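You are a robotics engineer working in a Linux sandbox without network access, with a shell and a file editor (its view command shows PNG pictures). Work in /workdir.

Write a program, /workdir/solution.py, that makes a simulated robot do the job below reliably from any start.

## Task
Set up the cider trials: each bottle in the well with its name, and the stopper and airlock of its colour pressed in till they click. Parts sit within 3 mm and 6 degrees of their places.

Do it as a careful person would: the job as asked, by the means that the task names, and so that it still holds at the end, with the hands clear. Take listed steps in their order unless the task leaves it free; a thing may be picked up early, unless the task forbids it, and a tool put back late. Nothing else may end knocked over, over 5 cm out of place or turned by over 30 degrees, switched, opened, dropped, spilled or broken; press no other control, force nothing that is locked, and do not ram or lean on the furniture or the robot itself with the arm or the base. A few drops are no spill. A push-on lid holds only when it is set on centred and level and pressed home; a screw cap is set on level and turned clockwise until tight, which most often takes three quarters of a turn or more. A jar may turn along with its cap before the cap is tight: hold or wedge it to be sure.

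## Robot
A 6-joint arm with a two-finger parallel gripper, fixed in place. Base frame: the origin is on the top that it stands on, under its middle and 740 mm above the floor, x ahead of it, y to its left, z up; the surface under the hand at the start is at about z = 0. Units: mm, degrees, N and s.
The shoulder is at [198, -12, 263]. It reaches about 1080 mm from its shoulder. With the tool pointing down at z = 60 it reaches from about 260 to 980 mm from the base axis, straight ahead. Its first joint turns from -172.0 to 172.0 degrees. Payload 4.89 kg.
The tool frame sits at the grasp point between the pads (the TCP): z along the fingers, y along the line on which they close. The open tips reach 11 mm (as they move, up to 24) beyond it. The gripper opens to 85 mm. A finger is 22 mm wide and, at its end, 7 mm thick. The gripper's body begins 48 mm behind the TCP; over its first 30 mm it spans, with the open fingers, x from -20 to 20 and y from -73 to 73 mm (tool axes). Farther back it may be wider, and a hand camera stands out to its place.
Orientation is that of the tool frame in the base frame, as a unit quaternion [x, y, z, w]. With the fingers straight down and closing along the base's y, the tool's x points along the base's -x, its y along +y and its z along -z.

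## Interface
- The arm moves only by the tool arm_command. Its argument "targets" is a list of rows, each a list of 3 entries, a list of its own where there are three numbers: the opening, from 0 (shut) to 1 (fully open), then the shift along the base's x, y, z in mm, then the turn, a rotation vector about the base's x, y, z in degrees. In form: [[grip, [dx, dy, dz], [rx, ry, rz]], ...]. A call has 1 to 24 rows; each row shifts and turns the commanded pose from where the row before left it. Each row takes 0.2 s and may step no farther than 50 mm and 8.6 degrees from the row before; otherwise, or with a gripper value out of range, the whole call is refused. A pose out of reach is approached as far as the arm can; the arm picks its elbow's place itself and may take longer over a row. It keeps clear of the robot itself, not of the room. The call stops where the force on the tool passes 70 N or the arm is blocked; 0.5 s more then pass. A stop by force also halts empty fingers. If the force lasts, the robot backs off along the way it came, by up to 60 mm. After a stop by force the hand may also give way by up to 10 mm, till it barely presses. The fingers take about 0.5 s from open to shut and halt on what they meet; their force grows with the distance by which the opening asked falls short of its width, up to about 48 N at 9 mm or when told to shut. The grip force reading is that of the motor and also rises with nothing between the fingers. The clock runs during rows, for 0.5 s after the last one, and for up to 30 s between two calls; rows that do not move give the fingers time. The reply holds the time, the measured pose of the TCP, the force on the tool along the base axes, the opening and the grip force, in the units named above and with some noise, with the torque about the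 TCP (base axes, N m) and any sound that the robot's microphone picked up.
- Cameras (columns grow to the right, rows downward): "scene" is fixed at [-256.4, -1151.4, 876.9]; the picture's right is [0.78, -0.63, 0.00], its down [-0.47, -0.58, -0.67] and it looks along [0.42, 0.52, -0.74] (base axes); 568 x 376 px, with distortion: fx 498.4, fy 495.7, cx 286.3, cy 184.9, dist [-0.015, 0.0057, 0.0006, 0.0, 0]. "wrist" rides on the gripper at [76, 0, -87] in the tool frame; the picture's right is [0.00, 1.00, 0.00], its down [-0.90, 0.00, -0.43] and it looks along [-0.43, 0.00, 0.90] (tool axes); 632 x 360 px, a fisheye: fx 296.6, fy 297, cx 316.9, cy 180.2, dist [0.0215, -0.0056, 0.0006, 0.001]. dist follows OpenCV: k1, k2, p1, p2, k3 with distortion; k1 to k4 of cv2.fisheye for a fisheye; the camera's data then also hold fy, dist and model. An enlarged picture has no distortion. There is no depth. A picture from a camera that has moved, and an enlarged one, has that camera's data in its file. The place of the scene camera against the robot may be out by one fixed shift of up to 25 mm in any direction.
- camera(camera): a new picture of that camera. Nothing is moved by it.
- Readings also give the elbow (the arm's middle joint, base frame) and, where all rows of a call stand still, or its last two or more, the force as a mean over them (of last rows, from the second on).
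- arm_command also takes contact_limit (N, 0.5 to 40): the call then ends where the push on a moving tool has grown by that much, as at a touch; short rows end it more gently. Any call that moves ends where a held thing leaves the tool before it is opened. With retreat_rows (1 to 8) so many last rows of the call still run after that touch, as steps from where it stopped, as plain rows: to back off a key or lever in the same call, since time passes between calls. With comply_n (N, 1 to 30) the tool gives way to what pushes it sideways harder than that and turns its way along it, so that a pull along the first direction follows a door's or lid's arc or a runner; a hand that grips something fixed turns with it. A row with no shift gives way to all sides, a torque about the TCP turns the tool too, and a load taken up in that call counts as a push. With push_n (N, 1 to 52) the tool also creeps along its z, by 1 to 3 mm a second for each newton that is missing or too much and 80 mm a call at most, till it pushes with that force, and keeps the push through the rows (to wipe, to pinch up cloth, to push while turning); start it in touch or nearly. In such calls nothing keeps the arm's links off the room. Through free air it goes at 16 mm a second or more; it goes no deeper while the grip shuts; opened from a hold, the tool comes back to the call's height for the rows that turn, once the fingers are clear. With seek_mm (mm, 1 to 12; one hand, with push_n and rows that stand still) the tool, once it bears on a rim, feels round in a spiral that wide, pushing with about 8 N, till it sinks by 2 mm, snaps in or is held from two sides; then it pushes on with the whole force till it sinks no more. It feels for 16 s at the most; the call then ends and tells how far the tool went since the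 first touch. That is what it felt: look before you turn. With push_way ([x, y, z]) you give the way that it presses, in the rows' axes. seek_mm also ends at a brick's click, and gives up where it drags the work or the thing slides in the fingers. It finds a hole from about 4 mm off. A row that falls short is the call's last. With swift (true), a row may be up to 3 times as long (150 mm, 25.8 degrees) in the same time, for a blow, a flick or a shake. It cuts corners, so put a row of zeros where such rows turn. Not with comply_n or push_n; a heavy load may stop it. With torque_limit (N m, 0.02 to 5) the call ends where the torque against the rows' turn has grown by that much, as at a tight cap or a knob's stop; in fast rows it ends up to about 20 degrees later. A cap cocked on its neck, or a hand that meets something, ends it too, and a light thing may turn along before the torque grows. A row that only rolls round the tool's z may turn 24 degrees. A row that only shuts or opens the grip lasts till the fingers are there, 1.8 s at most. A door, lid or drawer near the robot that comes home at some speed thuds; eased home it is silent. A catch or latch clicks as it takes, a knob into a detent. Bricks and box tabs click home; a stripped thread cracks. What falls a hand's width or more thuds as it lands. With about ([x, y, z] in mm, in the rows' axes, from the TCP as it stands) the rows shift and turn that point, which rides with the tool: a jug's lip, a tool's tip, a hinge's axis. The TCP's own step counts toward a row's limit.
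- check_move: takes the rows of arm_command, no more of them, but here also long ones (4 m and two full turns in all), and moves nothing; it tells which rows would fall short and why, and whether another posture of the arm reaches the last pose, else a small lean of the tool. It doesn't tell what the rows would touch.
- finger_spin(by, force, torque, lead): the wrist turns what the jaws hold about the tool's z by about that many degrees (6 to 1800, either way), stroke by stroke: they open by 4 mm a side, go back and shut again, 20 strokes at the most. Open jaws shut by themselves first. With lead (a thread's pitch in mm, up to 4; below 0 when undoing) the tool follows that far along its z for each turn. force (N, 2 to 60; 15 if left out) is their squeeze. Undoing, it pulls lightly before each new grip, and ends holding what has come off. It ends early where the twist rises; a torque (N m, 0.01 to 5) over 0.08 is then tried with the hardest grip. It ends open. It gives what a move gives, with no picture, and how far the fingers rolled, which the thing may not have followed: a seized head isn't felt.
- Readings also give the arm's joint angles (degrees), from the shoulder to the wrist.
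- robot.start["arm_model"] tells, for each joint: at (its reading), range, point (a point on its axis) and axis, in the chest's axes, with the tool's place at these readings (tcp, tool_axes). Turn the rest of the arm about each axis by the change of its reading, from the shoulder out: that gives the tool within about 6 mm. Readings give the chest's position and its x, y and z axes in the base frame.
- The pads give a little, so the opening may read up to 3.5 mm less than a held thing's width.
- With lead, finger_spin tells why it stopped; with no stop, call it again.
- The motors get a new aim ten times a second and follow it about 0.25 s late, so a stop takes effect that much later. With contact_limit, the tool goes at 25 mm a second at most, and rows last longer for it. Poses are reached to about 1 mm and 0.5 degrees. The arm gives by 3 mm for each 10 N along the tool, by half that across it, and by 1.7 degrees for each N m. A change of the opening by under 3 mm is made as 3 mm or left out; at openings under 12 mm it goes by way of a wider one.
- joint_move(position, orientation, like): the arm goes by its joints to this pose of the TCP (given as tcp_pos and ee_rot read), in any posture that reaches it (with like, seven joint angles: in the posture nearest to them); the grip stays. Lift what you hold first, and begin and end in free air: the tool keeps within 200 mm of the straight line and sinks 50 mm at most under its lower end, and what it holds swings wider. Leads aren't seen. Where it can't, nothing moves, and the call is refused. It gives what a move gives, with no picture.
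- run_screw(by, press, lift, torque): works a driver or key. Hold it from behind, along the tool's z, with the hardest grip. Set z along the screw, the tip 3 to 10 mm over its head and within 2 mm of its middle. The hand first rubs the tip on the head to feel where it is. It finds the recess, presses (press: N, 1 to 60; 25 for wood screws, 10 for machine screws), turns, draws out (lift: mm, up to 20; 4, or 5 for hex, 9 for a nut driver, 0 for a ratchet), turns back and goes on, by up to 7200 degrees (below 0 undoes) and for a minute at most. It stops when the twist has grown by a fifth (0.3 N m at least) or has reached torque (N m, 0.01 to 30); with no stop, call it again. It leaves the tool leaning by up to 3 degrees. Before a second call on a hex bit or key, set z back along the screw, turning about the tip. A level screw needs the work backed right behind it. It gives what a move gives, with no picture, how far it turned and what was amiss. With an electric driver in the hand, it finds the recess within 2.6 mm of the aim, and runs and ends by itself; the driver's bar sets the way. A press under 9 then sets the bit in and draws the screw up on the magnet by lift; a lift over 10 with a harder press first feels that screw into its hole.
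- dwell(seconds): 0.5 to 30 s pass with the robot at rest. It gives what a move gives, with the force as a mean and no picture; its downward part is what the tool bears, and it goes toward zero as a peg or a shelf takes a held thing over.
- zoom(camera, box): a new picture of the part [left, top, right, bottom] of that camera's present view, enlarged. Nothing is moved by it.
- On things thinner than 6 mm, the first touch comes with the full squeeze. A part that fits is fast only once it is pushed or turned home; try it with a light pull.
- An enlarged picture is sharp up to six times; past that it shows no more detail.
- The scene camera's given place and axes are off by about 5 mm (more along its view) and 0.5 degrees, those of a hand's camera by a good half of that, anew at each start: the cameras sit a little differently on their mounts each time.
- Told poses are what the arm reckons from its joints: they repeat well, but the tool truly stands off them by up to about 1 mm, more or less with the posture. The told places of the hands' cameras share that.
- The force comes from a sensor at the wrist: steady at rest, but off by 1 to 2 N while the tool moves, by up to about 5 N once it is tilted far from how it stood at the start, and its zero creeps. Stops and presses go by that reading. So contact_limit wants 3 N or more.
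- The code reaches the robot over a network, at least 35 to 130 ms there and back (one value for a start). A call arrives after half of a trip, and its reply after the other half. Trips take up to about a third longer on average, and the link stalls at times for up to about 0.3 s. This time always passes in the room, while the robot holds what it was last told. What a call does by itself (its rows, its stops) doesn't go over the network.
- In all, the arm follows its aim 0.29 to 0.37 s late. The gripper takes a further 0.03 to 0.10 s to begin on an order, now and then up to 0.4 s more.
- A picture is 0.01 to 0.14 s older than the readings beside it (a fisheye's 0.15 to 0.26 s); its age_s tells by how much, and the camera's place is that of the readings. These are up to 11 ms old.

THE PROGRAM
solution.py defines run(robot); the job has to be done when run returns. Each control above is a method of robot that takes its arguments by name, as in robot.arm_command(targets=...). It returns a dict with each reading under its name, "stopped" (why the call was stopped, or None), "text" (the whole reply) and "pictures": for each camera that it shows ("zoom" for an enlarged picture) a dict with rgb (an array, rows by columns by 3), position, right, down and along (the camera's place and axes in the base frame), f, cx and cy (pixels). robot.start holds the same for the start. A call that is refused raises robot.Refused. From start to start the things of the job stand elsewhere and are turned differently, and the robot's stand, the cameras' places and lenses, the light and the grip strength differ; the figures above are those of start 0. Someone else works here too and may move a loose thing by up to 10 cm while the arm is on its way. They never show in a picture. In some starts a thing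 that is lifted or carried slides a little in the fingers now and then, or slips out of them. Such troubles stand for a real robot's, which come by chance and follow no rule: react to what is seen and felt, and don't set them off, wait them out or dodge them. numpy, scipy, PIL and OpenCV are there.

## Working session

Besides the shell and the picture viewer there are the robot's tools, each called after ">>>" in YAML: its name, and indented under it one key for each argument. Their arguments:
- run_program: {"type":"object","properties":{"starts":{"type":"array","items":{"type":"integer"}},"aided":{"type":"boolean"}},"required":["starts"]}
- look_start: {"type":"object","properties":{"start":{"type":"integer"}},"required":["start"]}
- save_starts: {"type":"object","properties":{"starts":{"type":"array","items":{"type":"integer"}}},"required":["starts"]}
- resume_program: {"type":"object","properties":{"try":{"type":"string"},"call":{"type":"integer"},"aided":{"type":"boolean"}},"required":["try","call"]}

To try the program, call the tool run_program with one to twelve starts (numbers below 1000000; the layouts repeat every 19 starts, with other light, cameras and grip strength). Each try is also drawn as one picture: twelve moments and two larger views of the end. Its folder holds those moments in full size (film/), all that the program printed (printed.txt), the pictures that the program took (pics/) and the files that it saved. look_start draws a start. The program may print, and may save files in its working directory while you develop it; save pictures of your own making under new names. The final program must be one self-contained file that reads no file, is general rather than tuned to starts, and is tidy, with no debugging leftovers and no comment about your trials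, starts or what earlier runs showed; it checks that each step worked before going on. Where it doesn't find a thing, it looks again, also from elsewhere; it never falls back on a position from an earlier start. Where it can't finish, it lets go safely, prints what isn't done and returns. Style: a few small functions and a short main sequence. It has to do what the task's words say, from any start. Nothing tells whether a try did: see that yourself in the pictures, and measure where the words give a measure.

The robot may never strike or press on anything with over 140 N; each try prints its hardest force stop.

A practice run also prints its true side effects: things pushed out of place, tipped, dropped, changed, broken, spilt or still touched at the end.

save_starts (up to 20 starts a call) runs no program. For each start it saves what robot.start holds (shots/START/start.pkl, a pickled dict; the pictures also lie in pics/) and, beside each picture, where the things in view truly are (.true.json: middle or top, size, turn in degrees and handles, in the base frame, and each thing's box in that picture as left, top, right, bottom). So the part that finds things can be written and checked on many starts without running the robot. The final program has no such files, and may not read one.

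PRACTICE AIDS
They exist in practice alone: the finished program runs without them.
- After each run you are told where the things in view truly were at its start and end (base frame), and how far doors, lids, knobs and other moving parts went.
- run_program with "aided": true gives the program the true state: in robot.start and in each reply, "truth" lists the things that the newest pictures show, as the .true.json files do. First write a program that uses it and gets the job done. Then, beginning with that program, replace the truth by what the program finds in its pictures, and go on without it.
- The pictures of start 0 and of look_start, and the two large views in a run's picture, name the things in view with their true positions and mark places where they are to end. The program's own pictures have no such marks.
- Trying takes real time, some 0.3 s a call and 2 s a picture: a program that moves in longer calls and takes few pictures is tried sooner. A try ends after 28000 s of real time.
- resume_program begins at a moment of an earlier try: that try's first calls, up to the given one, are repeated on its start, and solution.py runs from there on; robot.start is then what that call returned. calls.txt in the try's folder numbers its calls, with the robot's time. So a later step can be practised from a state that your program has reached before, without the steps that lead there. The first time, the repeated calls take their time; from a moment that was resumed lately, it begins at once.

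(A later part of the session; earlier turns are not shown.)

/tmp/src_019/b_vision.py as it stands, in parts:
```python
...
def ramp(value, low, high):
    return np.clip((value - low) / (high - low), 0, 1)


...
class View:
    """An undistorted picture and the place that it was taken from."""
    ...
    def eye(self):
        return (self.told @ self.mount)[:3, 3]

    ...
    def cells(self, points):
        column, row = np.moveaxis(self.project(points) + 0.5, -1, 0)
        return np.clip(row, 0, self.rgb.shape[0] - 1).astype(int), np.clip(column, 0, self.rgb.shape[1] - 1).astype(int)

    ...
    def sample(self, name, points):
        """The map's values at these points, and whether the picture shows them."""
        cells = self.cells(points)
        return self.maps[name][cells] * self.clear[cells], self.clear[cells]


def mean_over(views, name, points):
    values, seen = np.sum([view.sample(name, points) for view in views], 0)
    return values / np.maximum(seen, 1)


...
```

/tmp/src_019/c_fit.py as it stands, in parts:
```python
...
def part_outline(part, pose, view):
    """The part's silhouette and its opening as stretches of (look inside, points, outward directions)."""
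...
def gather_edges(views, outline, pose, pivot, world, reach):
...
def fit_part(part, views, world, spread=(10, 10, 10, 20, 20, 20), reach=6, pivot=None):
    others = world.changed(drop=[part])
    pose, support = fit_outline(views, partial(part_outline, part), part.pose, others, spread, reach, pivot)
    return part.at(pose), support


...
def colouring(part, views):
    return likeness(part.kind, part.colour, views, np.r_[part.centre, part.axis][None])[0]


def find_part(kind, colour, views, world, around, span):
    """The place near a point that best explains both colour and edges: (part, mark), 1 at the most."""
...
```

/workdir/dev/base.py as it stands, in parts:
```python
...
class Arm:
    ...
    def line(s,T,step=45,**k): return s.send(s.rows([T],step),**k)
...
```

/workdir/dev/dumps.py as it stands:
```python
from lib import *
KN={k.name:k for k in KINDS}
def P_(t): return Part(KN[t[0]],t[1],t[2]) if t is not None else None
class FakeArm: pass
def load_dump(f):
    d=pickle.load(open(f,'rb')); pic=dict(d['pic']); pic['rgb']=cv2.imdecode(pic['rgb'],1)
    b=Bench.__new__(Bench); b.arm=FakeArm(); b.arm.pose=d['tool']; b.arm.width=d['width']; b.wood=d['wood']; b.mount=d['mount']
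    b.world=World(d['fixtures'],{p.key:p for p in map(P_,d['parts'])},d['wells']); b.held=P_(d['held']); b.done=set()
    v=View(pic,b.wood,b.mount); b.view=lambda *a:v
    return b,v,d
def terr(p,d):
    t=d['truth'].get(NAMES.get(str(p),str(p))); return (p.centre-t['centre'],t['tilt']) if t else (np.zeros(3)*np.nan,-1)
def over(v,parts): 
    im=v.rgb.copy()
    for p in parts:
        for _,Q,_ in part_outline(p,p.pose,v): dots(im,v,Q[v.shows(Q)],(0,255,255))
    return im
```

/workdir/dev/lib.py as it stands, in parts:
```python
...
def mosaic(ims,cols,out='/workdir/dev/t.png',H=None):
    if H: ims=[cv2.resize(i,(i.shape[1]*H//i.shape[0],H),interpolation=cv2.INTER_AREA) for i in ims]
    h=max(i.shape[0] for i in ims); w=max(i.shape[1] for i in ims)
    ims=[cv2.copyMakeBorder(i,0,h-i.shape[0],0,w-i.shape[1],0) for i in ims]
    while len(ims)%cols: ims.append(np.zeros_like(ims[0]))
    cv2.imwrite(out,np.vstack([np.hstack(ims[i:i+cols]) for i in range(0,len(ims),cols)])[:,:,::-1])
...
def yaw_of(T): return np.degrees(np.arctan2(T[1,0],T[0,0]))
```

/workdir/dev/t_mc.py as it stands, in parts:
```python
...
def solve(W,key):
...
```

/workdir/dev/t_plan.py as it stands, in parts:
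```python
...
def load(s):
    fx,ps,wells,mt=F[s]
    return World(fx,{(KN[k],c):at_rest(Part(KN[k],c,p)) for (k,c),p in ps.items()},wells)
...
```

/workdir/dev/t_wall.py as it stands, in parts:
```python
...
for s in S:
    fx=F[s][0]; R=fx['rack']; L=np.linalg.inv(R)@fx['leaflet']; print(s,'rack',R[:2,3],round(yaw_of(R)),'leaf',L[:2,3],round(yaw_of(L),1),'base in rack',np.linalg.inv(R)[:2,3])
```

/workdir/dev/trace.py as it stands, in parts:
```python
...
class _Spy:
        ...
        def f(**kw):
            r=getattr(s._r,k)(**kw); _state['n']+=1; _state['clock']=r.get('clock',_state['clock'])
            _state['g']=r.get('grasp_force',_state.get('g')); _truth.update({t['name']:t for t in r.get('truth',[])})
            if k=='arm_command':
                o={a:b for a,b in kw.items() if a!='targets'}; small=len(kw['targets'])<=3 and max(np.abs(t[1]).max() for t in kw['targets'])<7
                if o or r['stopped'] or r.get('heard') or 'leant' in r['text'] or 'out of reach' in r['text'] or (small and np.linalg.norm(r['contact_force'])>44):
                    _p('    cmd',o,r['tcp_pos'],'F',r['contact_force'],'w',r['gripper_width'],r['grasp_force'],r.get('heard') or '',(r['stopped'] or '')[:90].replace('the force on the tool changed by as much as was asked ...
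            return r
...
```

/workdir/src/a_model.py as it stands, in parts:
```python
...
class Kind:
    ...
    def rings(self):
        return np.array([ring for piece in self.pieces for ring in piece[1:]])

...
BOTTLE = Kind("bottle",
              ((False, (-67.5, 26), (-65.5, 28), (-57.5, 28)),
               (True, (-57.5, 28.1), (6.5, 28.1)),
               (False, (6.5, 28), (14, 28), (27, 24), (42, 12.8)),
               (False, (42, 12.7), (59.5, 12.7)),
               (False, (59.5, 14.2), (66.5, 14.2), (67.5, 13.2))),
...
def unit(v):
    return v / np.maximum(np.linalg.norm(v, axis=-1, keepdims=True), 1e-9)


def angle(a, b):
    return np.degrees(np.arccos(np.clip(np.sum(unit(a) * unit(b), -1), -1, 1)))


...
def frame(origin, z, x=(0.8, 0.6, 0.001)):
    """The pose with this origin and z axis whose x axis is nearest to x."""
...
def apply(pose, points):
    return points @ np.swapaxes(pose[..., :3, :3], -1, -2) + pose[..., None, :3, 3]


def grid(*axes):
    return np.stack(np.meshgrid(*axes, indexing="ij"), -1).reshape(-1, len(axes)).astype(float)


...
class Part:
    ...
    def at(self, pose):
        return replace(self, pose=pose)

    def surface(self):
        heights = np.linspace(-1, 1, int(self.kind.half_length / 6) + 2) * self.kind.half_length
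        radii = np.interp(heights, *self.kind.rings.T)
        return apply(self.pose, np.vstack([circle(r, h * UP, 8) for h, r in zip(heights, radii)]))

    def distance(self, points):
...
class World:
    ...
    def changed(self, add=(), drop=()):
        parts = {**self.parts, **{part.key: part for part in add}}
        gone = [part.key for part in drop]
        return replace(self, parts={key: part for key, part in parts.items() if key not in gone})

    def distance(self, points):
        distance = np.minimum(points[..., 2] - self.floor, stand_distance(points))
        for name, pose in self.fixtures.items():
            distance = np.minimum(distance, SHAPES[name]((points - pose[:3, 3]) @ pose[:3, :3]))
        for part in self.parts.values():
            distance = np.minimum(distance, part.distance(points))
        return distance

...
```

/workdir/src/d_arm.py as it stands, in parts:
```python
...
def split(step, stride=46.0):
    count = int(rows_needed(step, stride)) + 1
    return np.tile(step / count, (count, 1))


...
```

```bash
cd /workdir && export PYTHONPATH=dev:$PYTHONPATH OPENBLAS_NUM_THREADS=1; cat > dev/replay.py <<'EOF'
from dumps import *
import re
def zooms(run):
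    calls=[int(l.split()[0]) for l in open(f'{run}/calls.txt') if l.split()[-1]=='zoom']
    pics=sorted(glob.glob(f'{run}/pics/*_zoom.png'),key=lambda f:int(os.path.basename(f).split('_')[0]))
    return dict(zip(calls,pics))
def picture(f,width=85):
    p=json.load(open(f[:-3]+'json')); p['rgb']=cv2.imread(f)[:,:,::-1].copy()
    return p
def context(run,call):
    ds=sorted(glob.glob(f'{run}/d*_*.pkl'),key=lambda f:abs(int(os.path.basename(f)[1:].split('_')[0])-call-2))
    return load_dump(ds[0])
def views_at(run,call,n,skip,b):
    Z=zooms(run); ks=[k for k in Z if k<=call]; ks=ks[len(ks)-n-skip:len(ks)-skip]
    return [View(picture(Z[k]),b.wood,b.mount) for k in ks]
def lying_cases():
    for tr in sorted(glob.glob('/workdir/runs/02*/trace.txt')):
        run=os.path.dirname(tr); L=open(tr).read().split('\n')
        for i,l in enumerate(L):
            m=re.match(r'\[(\d+) \d+s\] find_part (\w+) bottle ([\d.]+) err\[(.*?)\] tilt(\d+)/(\d+)',l)
            if m and 80<int(m[6])<100:
                e=np.array(m[4].split(),float)
                if np.abs(e).max()>200: continue
                close=not any(x.startswith(f'[{m[1]} ') and 'find_part' in x for j,x in enumerate(L) if j!=i)
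                yield run,int(m[1]),m[2],float(m[3]),e,close
EOF
cat > dev/t_twin.py <<'EOF'
from replay import *
ims=[]
for run,call,c,mark,e,close in lying_cases():
    if not close: continue
    b,_,d=context(run,call); V=views_at(run,call,2,1,b)
    A=np.array([(np.eye(3)-np.outer(a,a)) for a in [unit(v.told[:3,:3]@np.r_[(np.array(v.rgb.shape[1::-1])/2-v.middle)/v.focal,1]) for v in V]])
    around=np.linalg.solve(A.sum(0),sum(a@v.eye for a,v in zip(A,V)))
    part,m=find_part(BOTTLE,c,V,b.world,around,35)
    W=b.world.changed(drop=[part])
    tw=part.at(frame(part.centre-51*part.axis,-part.axis))
    out=[]
    for p in (part,tw):
        q,s=fit_part(p,V,W); glass=mean_over(V,'shade',q.centre+np.array([[20],[28],[36],[45],[53],[60]])*q.axis)
        out.append(f'sup{s:.2f} col{colouring(q,V):.2f} hov{W.distance(q.surface()).min():.1f} glass{glass} {terr(q,d)[0]}')
    print(os.path.basename(run),call,c,mark,e,f'{m:.2f}'); print('   ',out[0]); print('   ',out[1])
    ims+=[over(v,[part]) for v in V]
mosaic(ims,6,H=260)
EOF
python3 dev/t_twin.py
```

```text
022_start13 95 green 0.59 [-1.5  3.5  0.6] 0.53
    sup0.57 col0.48 hov-3.5 glass[1.56 1.52 1.33 1.75 1.7  1.68] [-0.79  0.53 -0.44]
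    sup0.52 col0.61 hov1.4 glass[1.18 0.74 0.81 0.17 0.13 0.13] [  9.59 -45.71   0.91]
022_start16 84 yellow 0.64 [-2.2  1.2 -3.2] 0.63
    sup0.64 col0.59 hov-2.0 glass[1.7  1.23 1.82 1.22 1.31 2.04] [-2.11  1.16 -3.23]
    sup0.55 col0.63 hov2.7 glass[ 0.66  0.27  0.57 -0.1   0.2  -0.14] [  2.85 -45.97   3.5 ]
022_start16 150 yellow 0.67 [-2.7 -0.4  0.1] 0.68
    sup0.70 col0.65 hov0.2 glass[1.5  1.56 1.53 1.56 1.49 1.5 ] [-2.4  -0.22 -0.83]
    sup0.48 col0.59 hov0.6 glass[ 1.6   0.12 -0.01 -0.12 -0.14 -0.12] [ 21.13 -39.1    0.11]
022_start2 100 yellow 0.68 [ 0.4 -0.5  0.2] 0.68
    sup0.74 col0.62 hov-0.6 glass[1.36 1.42 2.07 2.17 2.05 2.06] [ 0.4  -0.55 -0.41]
    sup0.48 col0.70 hov2.7 glass[1.57 1.32 1.09 0.93 0.84 0.35] [ 45.55 -13.71   3.  ]
022_start2 124 red 0.68 [ 0.1 -0.  -0.8] 0.69
    sup0.63 col0.74 hov-0.5 glass[0.8  1.18 1.   1.69 1.53 1.49] [ 0.09 -0.19 -0.74]
    sup0.39 col0.67 hov0.8 glass[1.43 1.18 0.96 0.82 0.84 0.73] [46.32  2.42  1.59]
022_start4 95 green 0.58 [0.7 1.8 1.1] 0.56
    sup0.63 col0.51 hov-4.4 glass[0.88 1.23 1.39 2.29 2.32 2.26] [ 0.71  1.64 -3.61]
    sup0.51 col0.52 hov-0.6 glass[2.02 2.04 1.45 0.33 0.06 0.11] [ 30.87 -34.12  -0.15]
028_start21 143 green 0.62 [0.1 0.8 0.1] 0.63
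    sup0.71 col0.55 hov-0.4 glass[0.57 0.14 0.87 1.05 1.12 1.12] [ 0.12  0.93 -0.33]
    sup0.55 col0.58 hov-0.8 glass[2.02 1.5  1.02 1.1  0.73 0.1 ] [44.54 13.47 -0.39]
028_start21 156 green 0.68 [44.7 13.4  0.7] 0.66
    sup0.64 col0.67 hov-0.6 glass[-0.73  0.15  0.04  1.51  0.74  0.98] [-0.8   0.78 -1.53]
    sup0.67 col0.66 hov0.7 glass[1.62 2.07 1.98 1.36 0.   0.  ] [44.54 13.53 -0.85]
028_start26 96 yellow 0.59 [0.1 0.6 1. ] 0.59
    sup0.54 col0.62 hov-1.0 glass[0.7  1.71 2.42 1.94 1.55 1.68] [ 0.18  0.82 -1.72]
    sup0.47 col0.65 hov0.3 glass[ 0.87  0.84  0.08  0.03 -0.03 -0.05] [  2.44 -46.83   0.68]
028_start26 110 yellow 0.55 [ 0.2 -0.   0.8] 0.55
    sup0.54 col0.57 hov-1.9 glass[1.55 1.67 2.38 1.51 1.4  1.4 ] [ 0.15 -0.04 -1.33]
    sup0.40 col0.61 hov1.4 glass[ 1.68  0.83  0.   -0.01 -0.08 -0.12] [  2.75 -46.5    1.35]
028_start29 95 green 0.57 [ 1.2 -0.   1.2] 0.56
    sup0.54 col0.58 hov-4.5 glass[0.7  0.63 1.4  1.55 0.79 1.47] [ 0.83 -0.11 -3.91]
    sup0.50 col0.70 hov1.8 glass[1.26 0.6  0.26 0.2  0.11 0.09] [-10.99 -45.41   0.48]
028_start34 99 yellow 0.56 [0.2 0.6 1.1] 0.56
    sup0.60 col0.50 hov-3.7 glass[0.54 0.61 1.   1.08 1.92 1.78] [ 0.32  0.59 -3.44]
    sup0.52 col0.65 hov2.6 glass[ 1.17  0.85  0.12  0.02 -0.08 -0.12] [  3.97 -46.73   1.18]
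028_start36 56 green 0.48 [ 27.5 -29.6  -4.9] 0.33
    sup0.34 col0.50 hov-3.7 glass[1.   1.28 2.44 0.19 0.71 1.43] [ 29.54 -27.32  -7.49]
    sup0.50 col0.36 hov2.3 glass[1.62 1.56 1.5  1.55 1.45 1.55] [-3.44  3.57  2.35]
```

```bash
cd /workdir && export PYTHONPATH=dev:$PYTHONPATH OPENBLAS_NUM_THREADS=1; cat > dev/t_twin.py <<'EOF'
from replay import *
import lib
@lru_cache
def stencils2(kind,wanted):
    size, count, random = 100, 70, np.random.default_rng(0)
    points, weights = np.zeros((19, 2 * count, 3)), np.zeros((19, 2 * count))
    discs = [(h, np.interp(h, *np.transpose(rings)), (2 if coloured else 1 if h>20 else 3)) for coloured, *rings in kind.pieces
             for h in np.arange(rings[0][0], rings[-1][0], 0.5)]
    for index, view_angle in enumerate(np.radians(np.arange(0, 181, 10))):
        cos, sin = np.cos(view_angle), np.sin(view_angle)
        paint, depth = np.zeros((2, 2 * size, 2 * size), np.float32)
        for h, r, value in sorted(discs, key=lambda disc: disc[0] * cos):
            for image, grow, fill in ((paint, 0, value), (depth, 7, h * cos)):
                axes = (round(r * abs(cos) + grow), round(r + grow))
                cv2.ellipse(image, (round(size + h * sin), size), axes, 0, 0, 360, float(fill), -1)
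        inside = cv2.erode((paint == 1).astype(np.uint8), None) > 0
        gap = cv2.distanceTransform((paint != 1).astype(np.uint8), cv2.DIST_L2, 3)
        out=(gap > 1) & (gap < 6.5)&(paint==0)
        if inside.sum() > 150 and out.sum()>70:
            rows, columns = np.hstack([np.array(np.nonzero(area))[:, random.choice(area.sum(), count, False)] for area in (inside, out)])
            points[index] = np.column_stack([columns - size, rows - size, depth[rows, columns]])
            weights[index] = np.repeat([1, -1], count) / count
    return points, weights
def glassy(part,views):
    points,weights=stencils2(BOTTLE,1); r=[]
    for view in views:
        toward=unit(view.eye-part.centre); i=int(round(angle(toward,part.axis)/10))
        v,seen=view.sample('shade',apply(frame(part.centre,toward,part.axis+1e-4),points[i])); v=ramp(v,0.3,1.7)
        r.append((round(float(v[:70].mean()),2),round(float(v[70:].mean()),2)) if weights[i,0]>0 and seen.mean()>.85 else None)
    return r
def neck_sup(part,views,W):
    o=lambda pose,view:[s for s in part_outline(part,pose,view) if s[0]=='shade']
    sl,ix,off,st=gather_edges(views,o,part.pose,part.pose,W,3)
    tot=np.bincount(ix,st*np.exp(-.5*(off/1.0)**2),len(sl)); return round(np.mean(tot>.15),2),len(sl)
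ims=[]
for run,call,c,mark,e,close in lying_cases():
    b,_,d=context(run,call); V=views_at(run,call,2,1,b) if close else views_at(run,call,5,0,b)
    if close:
        A=np.array([(np.eye(3)-np.outer(a,a)) for a in [unit(v.told[:3,:3]@np.r_[(np.array(v.rgb.shape[1::-1])/2-v.middle)/v.focal,1]) for v in V]])
        around=np.linalg.solve(A.sum(0),sum(a@v.eye for a,v in zip(A,V)))
        part,m=find_part(BOTTLE,c,V,b.world,around,35)
    else: part,m=find_part(BOTTLE,c,V,b.world,b.world.fixtures['rack'][:3,3],520)
    W=b.world.changed(drop=[part])
    tw=part.at(frame(part.centre-51*part.axis,-part.axis))
    out=[]
    for p in (part,tw):
        q,s=fit_part(p,V,W); g=glassy(q,V); gm=sum(x[0]-x[1] for x in g if x)/(sum(x is not None for x in g)+.25)
        out.append(f'sup{s:.2f} col{colouring(q,V):.2f} glass {gm:.2f} neck{neck_sup(q,V,W)} {g if close else ""} {terr(q,d)[0]}')
    print(os.path.basename(run),call,c,mark,e,f'{m:.2f}',close); print('   ',out[0]); print('   ',out[1])
    if close: ims+=[over(v,[part]) for v in V]
mosaic(ims,7,H=210)
EOF
python3 dev/t_twin.py 2>&1 | sed 's/np.float64//g'
```

```text
022_start13 90 green 0.32 [-4.  -0.8  0.9] 0.35 False
    sup0.33 col0.46 glass 0.15 neck((0.39), 198)  [ 0.49 -1.41 -1.28]
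    sup0.24 col0.46 glass 0.05 neck((0.11), 255)  [ 10.8  -46.36  -2.62]
022_start13 95 green 0.59 [-1.5  3.5  0.6] 0.53 True
    sup0.57 col0.48 glass -0.09 neck((0.6), 226) [(0.86, 0.86), (0.76, 0.96)] [-0.79  0.53 -0.44]
    sup0.52 col0.61 glass -0.24 neck((0.19), 204) [(0.08, 0.27), (0.02, 0.36)] [  9.59 -45.71   0.91]
022_start16 74 yellow 0.57 [-3.7  0.6 -1. ] 0.57 False
    sup0.44 col0.70 glass 0.57 neck((0.56), 261)  [-3.45  0.48 -1.  ]
    sup0.40 col0.72 glass 0.17 neck((0.19), 317)  [  1.88 -45.96   0.05]
022_start16 84 yellow 0.64 [-2.2  1.2 -3.2] 0.63 True
    sup0.64 col0.59 glass 0.18 neck((0.64), 228) [(0.77, 0.36), (0.67, 0.68)] [-2.11  1.16 -3.23]
    sup0.55 col0.63 glass -0.10 neck((0.23), 238) [(0.14, 0.33), (0.03, 0.07)] [  2.85 -45.97   3.5 ]
022_start16 145 yellow 0.54 [-3.3  0.8  0.8] 0.55 False
    sup0.40 col0.69 glass 0.35 neck((0.26), 329)  [-3.41  0.85 -3.67]
    sup0.37 col0.73 glass 0.00 neck((0.12), 335)  [ 23.64 -42.69  -0.74]
022_start16 150 yellow 0.67 [-2.7 -0.4  0.1] 0.68 True
    sup0.70 col0.65 glass 0.38 neck((0.9), 220) [(0.71, 0.42), (0.83, 0.26)] [-2.4  -0.22 -0.83]
    sup0.48 col0.59 glass 0.03 neck((0.16), 222) [(0.0, 0.0), (0.08, 0.01)] [ 21.13 -39.1    0.11]
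022_start2 95 red 0.53 [ 2.  -0.7  0.2] 0.53 False
    sup0.45 col0.62 glass 0.36 neck((0.68), 313)  [ 2.16 -0.76  0.6 ]
    sup0.33 col0.64 glass 0.15 neck((0.1), 281)  [54.52  1.31  4.6 ]
022_start2 95 yellow 0.53 [0.9 1.2 2.2] 0.53 False
    sup0.38 col0.68 glass 0.29 neck((0.44), 199)  [ 0.86  1.73 -0.17]
    sup0.34 col0.64 glass 0.19 neck((0.15), 242)  [ 46.31 -12.61   4.  ]
022_start2 100 yellow 0.68 [ 0.4 -0.5  0.2] 0.68 True
    sup0.74 col0.62 glass 0.38 neck((0.94), 233) [(0.93, 0.49), (0.89, 0.47)] [ 0.4  -0.55 -0.41]
    sup0.48 col0.70 glass 0.15 neck((0.16), 225) [(0.46, 0.22), (0.25, 0.16)] [ 45.55 -13.71   3.  ]
022_start2 124 red 0.68 [ 0.1 -0.  -0.8] 0.69 True
    sup0.63 col0.74 glass 0.33 neck((0.79), 219) [(0.68, 0.31), (0.59, 0.22)] [ 0.09 -0.19 -0.74]
    sup0.39 col0.67 glass 0.12 neck((0.23), 211) [(0.46, 0.29), (0.45, 0.36)] [46.32  2.42  1.59]
022_start4 90 green 0.51 [ 27.1 -30.2   0.3] 0.51 False
    sup0.34 col0.69 glass 0.35 neck((0.24), 245)  [ 27.03 -30.2    0.22]
    sup0.33 col0.60 glass 0.20 neck((0.21), 234)  [-2.85  8.12 -4.1 ]
022_start4 95 green 0.58 [0.7 1.8 1.1] 0.56 True
    sup0.63 col0.51 glass 0.10 neck((0.69), 213) [None, (0.99, 0.87)] [ 0.71  1.64 -3.61]
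    sup0.51 col0.52 glass 0.19 neck((0.18), 222) [(0.31, 0.1), (0.46, 0.25)] [ 30.87 -34.12  -0.15]
028_start21 118 green 0.51 [43.3 12.7  0.7] 0.59 False
    sup0.53 col0.64 glass 0.45 neck((0.76), 318)  [ 0.77  0.98 -0.29]
    sup0.37 col0.72 glass 0.42 neck((0.23), 336)  [50.22 14.59  2.76]
028_start21 143 green 0.62 [0.1 0.8 0.1] 0.63 True
    sup0.71 col0.55 glass 0.41 neck((0.86), 239) [(0.55, 0.1), (0.53, 0.05)] [ 0.12  0.93 -0.33]
    sup0.55 col0.58 glass 0.19 neck((0.26), 226) [(0.38, 0.19), (0.46, 0.22)] [44.54 13.47 -0.39]
028_start21 156 green 0.68 [44.7 13.4  0.7] 0.66 True
    sup0.64 col0.67 glass 0.33 neck((0.82), 205) [(0.4, 0.04), (0.42, 0.04)] [-0.8   0.78 -1.53]
    sup0.67 col0.66 glass 0.00 neck((0.46), 110) [None, None] [44.54 13.53 -0.85]
028_start26 69 yellow 0.58 [-0.4 -0.3  0.6] 0.58 False
    sup0.49 col0.65 glass 0.48 neck((0.63), 239)  [-0.49 -0.33 -2.71]
    sup0.36 col0.69 glass 0.11 neck((0.16), 347)  [  2.08 -46.79  -0.34]
028_start26 96 yellow 0.59 [0.1 0.6 1. ] 0.59 True
    sup0.54 col0.62 glass 0.43 neck((0.76), 215) [(0.65, 0.35), (0.83, 0.17)] [ 0.18  0.82 -1.72]
    sup0.47 col0.65 glass -0.04 neck((0.23), 216) [(0.0, 0.05), None] [  2.44 -46.83   0.68]
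028_start26 110 yellow 0.55 [ 0.2 -0.   0.8] 0.55 True
    sup0.54 col0.57 glass 0.38 neck((0.79), 224) [(0.63, 0.35), (0.8, 0.22)] [ 0.15 -0.04 -1.33]
    sup0.40 col0.61 glass -0.00 neck((0.19), 220) [(0.01, 0.07), (0.14, 0.09)] [  2.75 -46.5    1.35]
028_start29 48 green 0.5 [0.8 1.8 0.7] 0.47 False
    sup0.33 col0.60 glass 0.47 neck((0.41), 226)  [ 0.66  1.57 -1.5 ]
    sup0.26 col0.62 glass 0.16 neck((0.1), 245)  [ -9.59 -42.81  -4.41]
028_start29 95 green 0.57 [ 1.2 -0.   1.2] 0.56 True
    sup0.54 col0.58 glass 0.33 neck((0.6), 219) [(0.88, 0.52), (0.73, 0.35)] [ 0.83 -0.11 -3.91]
    sup0.50 col0.70 glass 0.00 neck((0.17), 223) [(0.0, 0.0), None] [-10.99 -45.41   0.48]
028_start34 71 yellow 0.45 [0.7 0.4 0.5] 0.45 False
    sup0.41 col0.50 glass 0.46 neck((0.57), 242)  [ 0.7   0.6  -1.88]
    sup0.33 col0.57 glass 0.17 neck((0.17), 315)  [  4.47 -45.2   -2.35]
028_start34 99 yellow 0.56 [0.2 0.6 1.1] 0.56 True
    sup0.60 col0.50 glass 0.30 neck((0.81), 236) [(0.68, 0.33), (0.79, 0.47)] [ 0.32  0.59 -3.44]
    sup0.52 col0.65 glass 0.00 neck((0.21), 224) [(0.0, 0.05), (0.23, 0.17)] [  3.97 -46.73   1.18]
028_start36 46 green 0.51 [ 34.7 -39.1  -2.3] 0.52 False
    sup0.44 col0.55 glass 0.18 neck((0.38), 319)  [ 0.7  -0.66 -1.63]
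    sup0.31 col0.49 glass 0.14 neck((0.18), 261)  [ 34.26 -35.78  -6.79]
028_start36 56 green 0.48 [ 27.5 -29.6  -4.9] 0.33 True
    sup0.34 col0.50 glass 0.16 neck((0.33), 232) [(0.59, 0.27), (0.59, 0.54)] [ 29.54 -27.32  -7.49]
    sup0.50 col0.36 glass 0.30 neck((0.35), 194) [(0.68, 0.31), None] [-3.44  3.57  2.35]
```

View /workdir/dev/t.png

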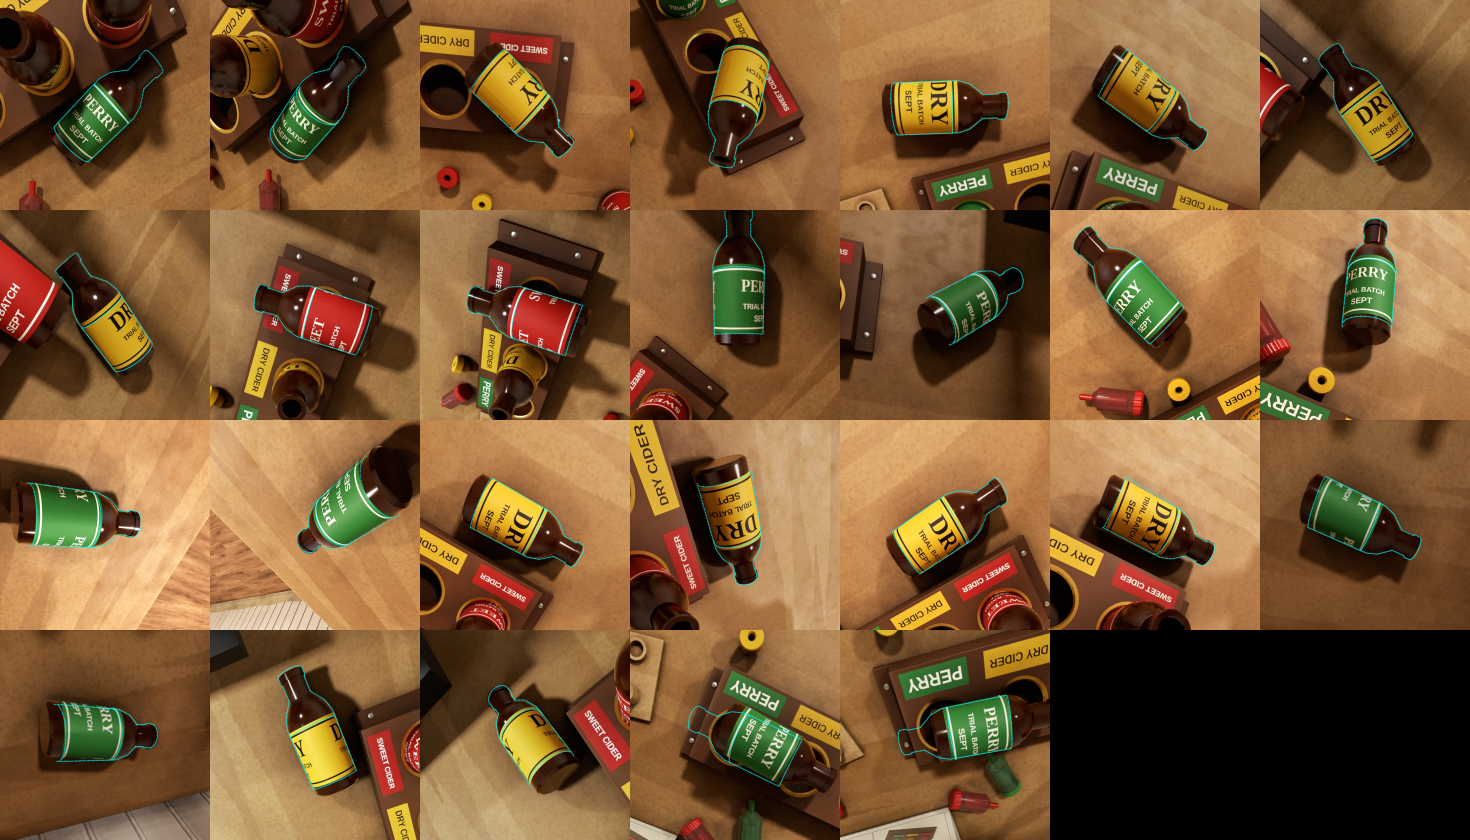

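```bash
cd /workdir && export PYTHONPATH=dev:$PYTHONPATH OPENBLAS_NUM_THREADS=1; cat > /tmp/e.py <<'EOF'
from replay import *
ims=[]
for run in ['028_start21','028_start34','028_start26','028_start29']:
    run='/workdir/runs/'+run
    b,_,d=context(run,30); R=b.world.fixtures['rack']; print(run,R[:3,3],yaw_of(R),'base in rack',apply(np.linalg.inv(R),np.zeros((1,3))), 'spot',apply(np.linalg.inv(R),np.array([[-14,-520,0.]])))
    v=View(picture(f'{run}/pics/002_scene.png'))
    G=grid(np.arange(-900,900,2.),np.arange(-700,600,2.),[0]); r,c=v.cells(apply(R,G))
    im=v.rgb[r,c].reshape(900,650,3).transpose(1,0,2)[::-1].copy()
    for x in range(-800,900,200): cv2.line(im,((x+900)//2,0),((x+900)//2,650),(0,255,255),1); cv2.putText(im,str(x),((x+900)//2,640),0,.5,(0,255,255))
    for y in range(-600,600,100): cv2.line(im,(0,650-(y+700)//2),(900,650-(y+700)//2),(0,255,255),1); cv2.putText(im,str(y),(0,650-(y+700)//2),0,.5,(0,255,255))
    ims.append(im)
mosaic(ims,2,H=520)
EOF
python3 /tmp/e.py
```

```text
/workdir/runs/028_start21 [ 205.52 -399.34    0.09] -90.00328003296845 base in rack [[-399.32 -205.54   -0.04]] spot [[ 120.68 -219.51    0.26]]
/workdir/runs/028_start34 [ 305.46 -451.04   -0.35] -89.90789251544989 base in rack [[-451.53 -304.73    1.32]] spot [[  68.45 -319.57    1.19]]
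/workdir/runs/028_start26 [ 155.21 -551.57    0.5 ] -89.98454682832173 base in rack [[-551.61 -155.06   -0.61]] spot [[ -31.61 -169.2    -1.04]]
/workdir/runs/028_start29 [ 205.67 -401.      0.05] -90.01553188419388 base in rack [[-400.94 -205.78    0.16]] spot [[ 119.06 -219.63    1.12]]
```

View /workdir/dev/t.png

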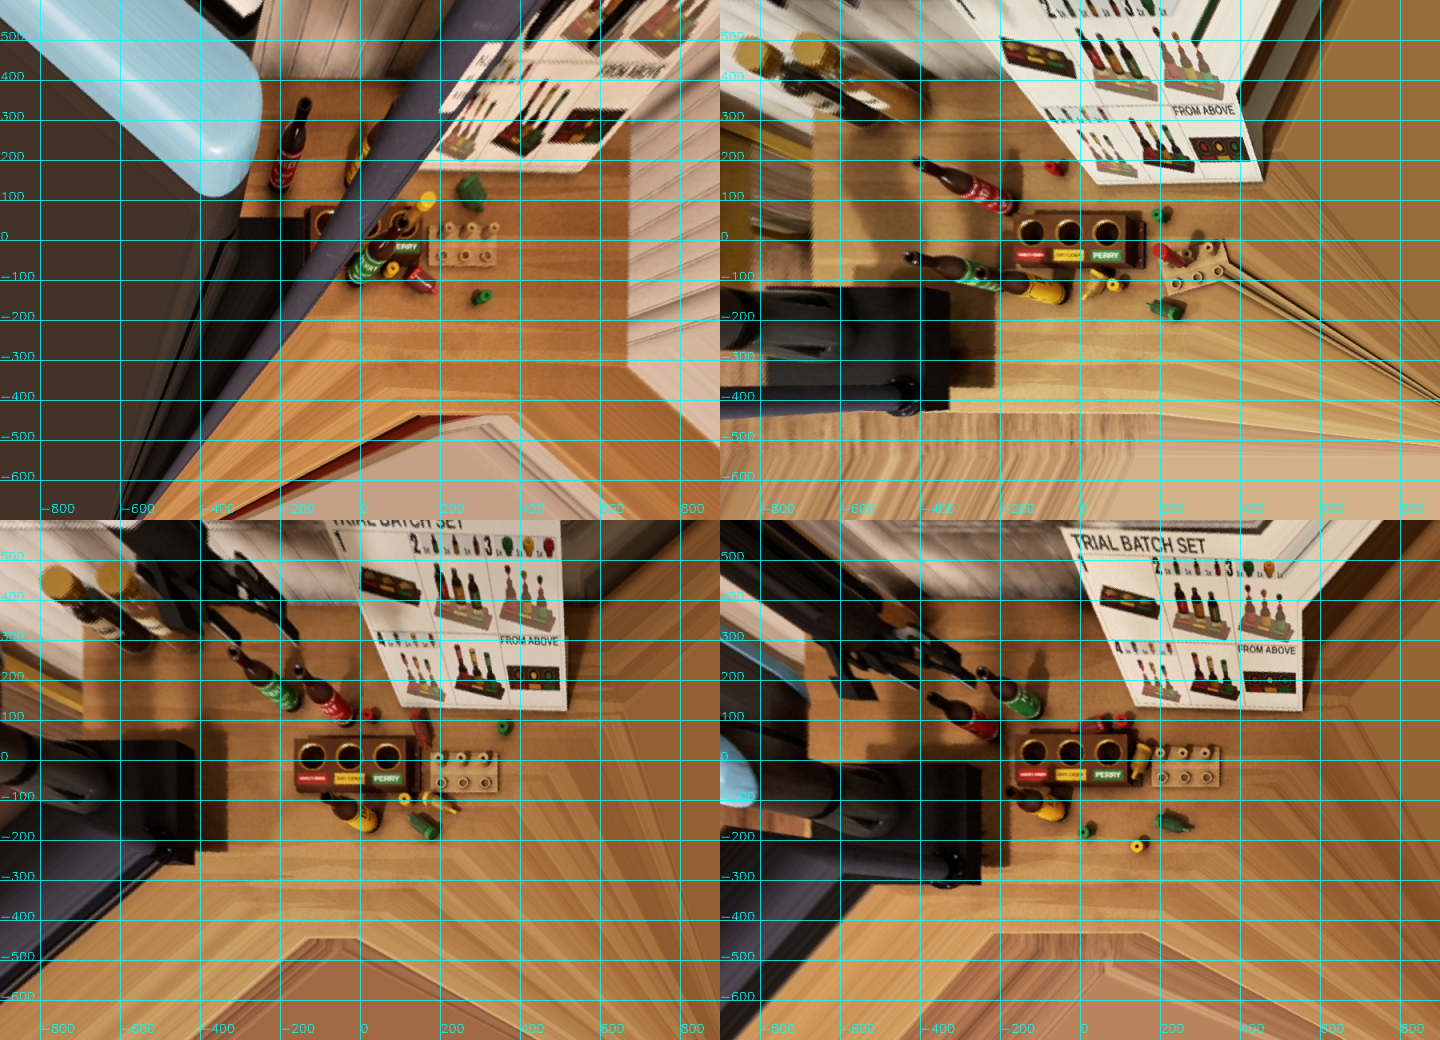

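```bash
cd /workdir && export PYTHONPATH=dev:$PYTHONPATH OPENBLAS_NUM_THREADS=1; sed -n 88,100p runs/028_start21/trace.txt; cat > /tmp/e.py <<'EOF'
from replay import *
run='/workdir/runs/028_start21'
for f in ['d099_sight','d127_sight','d138_sight','d159_sight']:
    b,v,d=load_dump(f'{run}/{f}.pkl'); R=np.linalg.inv(b.world.fixtures['rack'])
    print(f,[(n,apply(R,np.array([d['truth'][n]['centre']]))[0],d['truth'][n]['yaw'],d['truth'][n]['tilt']) for n in ('perry bottle','yellow airlock')])
EOF
python3 /tmp/e.py; grep -n -B2 -A3 "shove" runs/0[12]*/trace.txt | grep -E "shove|find_part" | cut -c1-170 | head -40; grep -n -E "green airlock|MISHAP" runs/028_start34/trace.txt | cut -c1-170 | head -40
```

```text
 (6.3s)
[143 306s] find_part green bottle 0.62 err[0.1 0.8 0.1] tilt90/90 
[143 306s] best_transfer green bottle NONE 
[143 306s] best_transfer green bottle NONE 
[148 332s]     cmd {'contact_limit': 8.0} [42.1, -513.3, 31.6] F [-0.9, 0.0, 1.0] w 0.0 34.1   
[149 336s]     cmd {'contact_limit': 8.0} [-17.6, -453.1, 31.3] F [-0.3, 0.0, 1.0] w 0.0 34.6   
[151 339s] shove  
[151 339s] install green bottle done=False
 (9.2s)
[156 350s] find_part green bottle 0.68 err[44.7 13.4  0.7] tilt93/90 
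[156 350s] best_transfer green bottle c49 w56+16 phi-60 tilt33 
[159 357s] sight_part green bottle moved[-1.9  0.5 -0.2] sup0.66 err[42.8 13.9  0.4] tilt88/90 
[161 362s]     cmd {'contact_limit': 8.0} [8.4, -398.6, 40.1] F [-0.7, 0.2, 0.6] w 72.8 0.1   
d099_sight [('perry bottle', array([ -0.37, -98.43,  68.04]), -124.0, 0), ('yellow airlock', array([  80.67, -219.49,   16.24]), 160.0, 89)]
d127_sight [('perry bottle', array([  65.66, -226.47,   28.24]), -74.0, 90), ('yellow airlock', array([  185.14, -1290.44,  -722.32]), -3.0, 89)]
d138_sight [('perry bottle', array([  65.66, -226.47,   28.24]), -74.0, 90), ('yellow airlock', array([  185.14, -1290.44,  -722.32]), -3.0, 89)]
d159_sight [('perry bottle', array([  13.66, -240.48,   28.23]), -74.0, 90), ('yellow airlock', array([  185.14, -1290.44,  -722.32]), -3.0, 89)]
runs/022_start16/trace.txt:211:[338 693s] shove  
runs/022_start16/trace.txt-214-[343 700s] find_part yellow airlock 0.49 err[3.2 0.8 1. ] tilt0/0 
runs/028_start21/trace.txt:94:[151 339s] shove  
runs/028_start21/trace.txt-97-[156 350s] find_part green bottle 0.68 err[44.7 13.4  0.7] tilt93/90 
7:[21 34s] find_part green airlock 0.81 err[ 1.5 -1.2  0.8] tilt90/89 
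31:[60 120s] MISHAP dropped yellow bottle 5 20 [ 194.6 -405.8  231.5]
39:[71 137s] find_part green airlock 0.83 err[ 1.  -1.   0.7] tilt90/89 
91:[153 306s] MISHAP dropped green stopper 2 33 [ 358.2 -652.9  163.6]
97:[163 320s] find_part green airlock 0.80 err[ 1.6 -2.2  0.5] tilt89/89 
127:[216 416s] find_part green airlock 0.86 err[ 2.  -1.6  0.6] tilt89/89 
145:[239 463s] MISHAP no press
174:[297 543s] find_part green airlock 0.91 err[ 0.7 -1.5  0. ] tilt88/89 
175:[297 543s] best_transfer green airlock c30 w31+16 phi-90 tilt6 
176:[301 557s] sight_part green airlock moved[-0.6 -0.   0. ] sup0.87 err[ 0.1 -1.5  0. ] tilt89/89 
180:[310 572s] MISHAP dropped green airlock 19 34 [ 157.8 -646.2  115.8]
186:[320 588s] find_part green airlock 0.69 err[-4.8  0.7  0.2] tilt89/89 
219:[372 702s] find_part green airlock 0.86 err[ 0.4 -0.5  0.6] tilt89/89 
220:[372 702s] best_transfer green airlock c56 w31+16 phi-110 tilt26 
221:[376 715s] sight_part green airlock moved[-0.9 -0.7  0.2] sup0.90 err[-0.5 -1.3  0.8] tilt89/89 
229:[393 740s] find_part green airlock 0.33 err[352.   99.4 883. ] tilt35/89 
232:[398 746s] find_part green airlock 0.30 err[357.7  95.2 883.2] tilt12/89 
233:[408 760s] find_part green airlock 0.26 err[355.6  96.5 885.6] tilt11/89 
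235:[413 770s] find_part green airlock 0.29 err[354.3  93.1 886.2] tilt0/89 
236:[423 785s] find_part green airlock 0.26 err[349.9  88.4 882.8] tilt35/89 
238:[428 794s] find_part green airlock 0.36 err[349.2  87.1 883.6] tilt38/89 
239:[438 808s] find_part green airlock 0.29 err[358.2  98.5 885.1] tilt24/89 
243:[443 816s] find_part green airlock 0.29 err[355.4  91.2 885.4] tilt12/89 
244:[453 831s] find_part green airlock 0.25 err[356.1  90.7 881.2] tilt9/89 
246:[458 840s] find_part green airlock 0.30 err[356.1  90.8 883.7] tilt13/89 
247:[468 855s] find_part green airlock 0.29 err[354.8  86.8 885.9] tilt23/89 
249:[473 863s] find_part green airlock 0.27 err[359.2  91.6 882.5] tilt13/89 
250:[483 876s] find_part green airlock 0.36 err[351.8  99.7 883.7] tilt35/89 
254:[488 885s] find_part green airlock 0.26 err[360.6  88.4 885.8] tilt21/89 
255:[498 900s] find_part green airlock 0.24 err[354.9  97.2 888. ] tilt12/89 
257:[503 910s] find_part green airlock 0.29 err[356.4  90.3 882.4] tilt12/89 
258:[513 924s] find_part green airlock 0.25 err[351.8  90.8 882.5] tilt27/89 
260:[518 934s] find_part green airlock 0.33 err[357.8  88.8 884.6] tilt17/89 
261:[528 948s] find_part green airlock 0.31 err[355.2 100.6 880.4] tilt40/89 
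265:[533 959s] find_part green airlock 0.31 err[357.9  92.5 885. ] tilt0/89 
266:[543 973s] find_part green airlock 0.27 err[ 730.2 -107.   771.3] tilt131/89 
268:[548 982s] find_part green airlock 0.31 err[356.9  92.1 884.8] tilt0/89 
269:[558 996s] find_part green airlock 0.27 err[353.6  87.  885.6] tilt23/89 
271:[563 1004s] find_part green airlock 0.29 err[358.6  91.7 883.8] tilt10/89 
272:[573 1017s] find_part green airlock 0.34 err[351.2  99.5 883.2] tilt37/89 
```

```bash
cd /workdir && sed -n 216,232p runs/028_start34/trace.txt | cut -c1-220; sed -n 374,384p runs/028_start34/calls.txt | cut -c1-200; cat runs/028_start34/printed.txt | head
```

```text
[367 696s] sight_part red airlock moved[ 1.5 -0.8 -0.3] sup0.76 err[ 0.3 -1.8 -0.7] tilt0/0 
[367 696s] install red airlock done=True
 (3.4s)
[372 702s] find_part green airlock 0.86 err[ 0.4 -0.5  0.6] tilt89/89 
[372 702s] best_transfer green airlock c56 w31+16 phi-110 tilt26 
[376 715s] sight_part green airlock moved[-0.9 -0.7  0.2] sup0.90 err[-0.5 -1.3  0.8] tilt89/89 
[380 721s]     cmd {'contact_limit': 8.0} [-13.1, -456.6, 35.0] F [0.2, -0.3, 0.7] w 47.3 0.1   
[382 724s] pick w32.0 g21.7 F[-0.4 -0.1 -0.5] 
[383 726s]     cmd {} [-14.8, -464.1, 209.7] F [-0.1, -0.2, -0.5] w 25.5 0.1  stopped in row 4: the held thing left the tool 
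[383 726s] hover TROUBLE the arm was stopped on its way
[383 726s] insert TROUBLE the arm was stopped on its way
[383 726s] install TROUBLE the arm was stopped on its way
[384 730s]     cmd {} [289.4, -182.5, 510.2] F [-0.1, -0.1, -0.6] w 25.5 0.1 thud  
[393 740s] find_part green airlock 0.33 err[352.   99.4 883. ] tilt35/89 
[393 740s] survey  (3.7s)
[393 740s] recover  (3.7s)
[398 746s] find_part green airlock 0.30 err[357.7  95.2 883.2] tilt12/89 
374 712.1 s arm_command
375 714.7 s arm_command
376 714.8 s zoom
377 716.0 s arm_command
378 717.0 s arm_command
379 718.1 s arm_command
380 721.2 s arm_command
381 722.7 s arm_command
382 724.4 s arm_command
383 726.2 s arm_command
384 730.1 s arm_command
yellow bottle: the arm was stopped on its way
green stopper: the arm was stopped on its way
red stopper: it didn't come up with the hand
green airlock: the arm was stopped on its way
green airlock: the arm was stopped on its way
green airlock: it was not found
green airlock: it was not found
green airlock: it was not found
green airlock: it was not found
green airlock: it was not found
```

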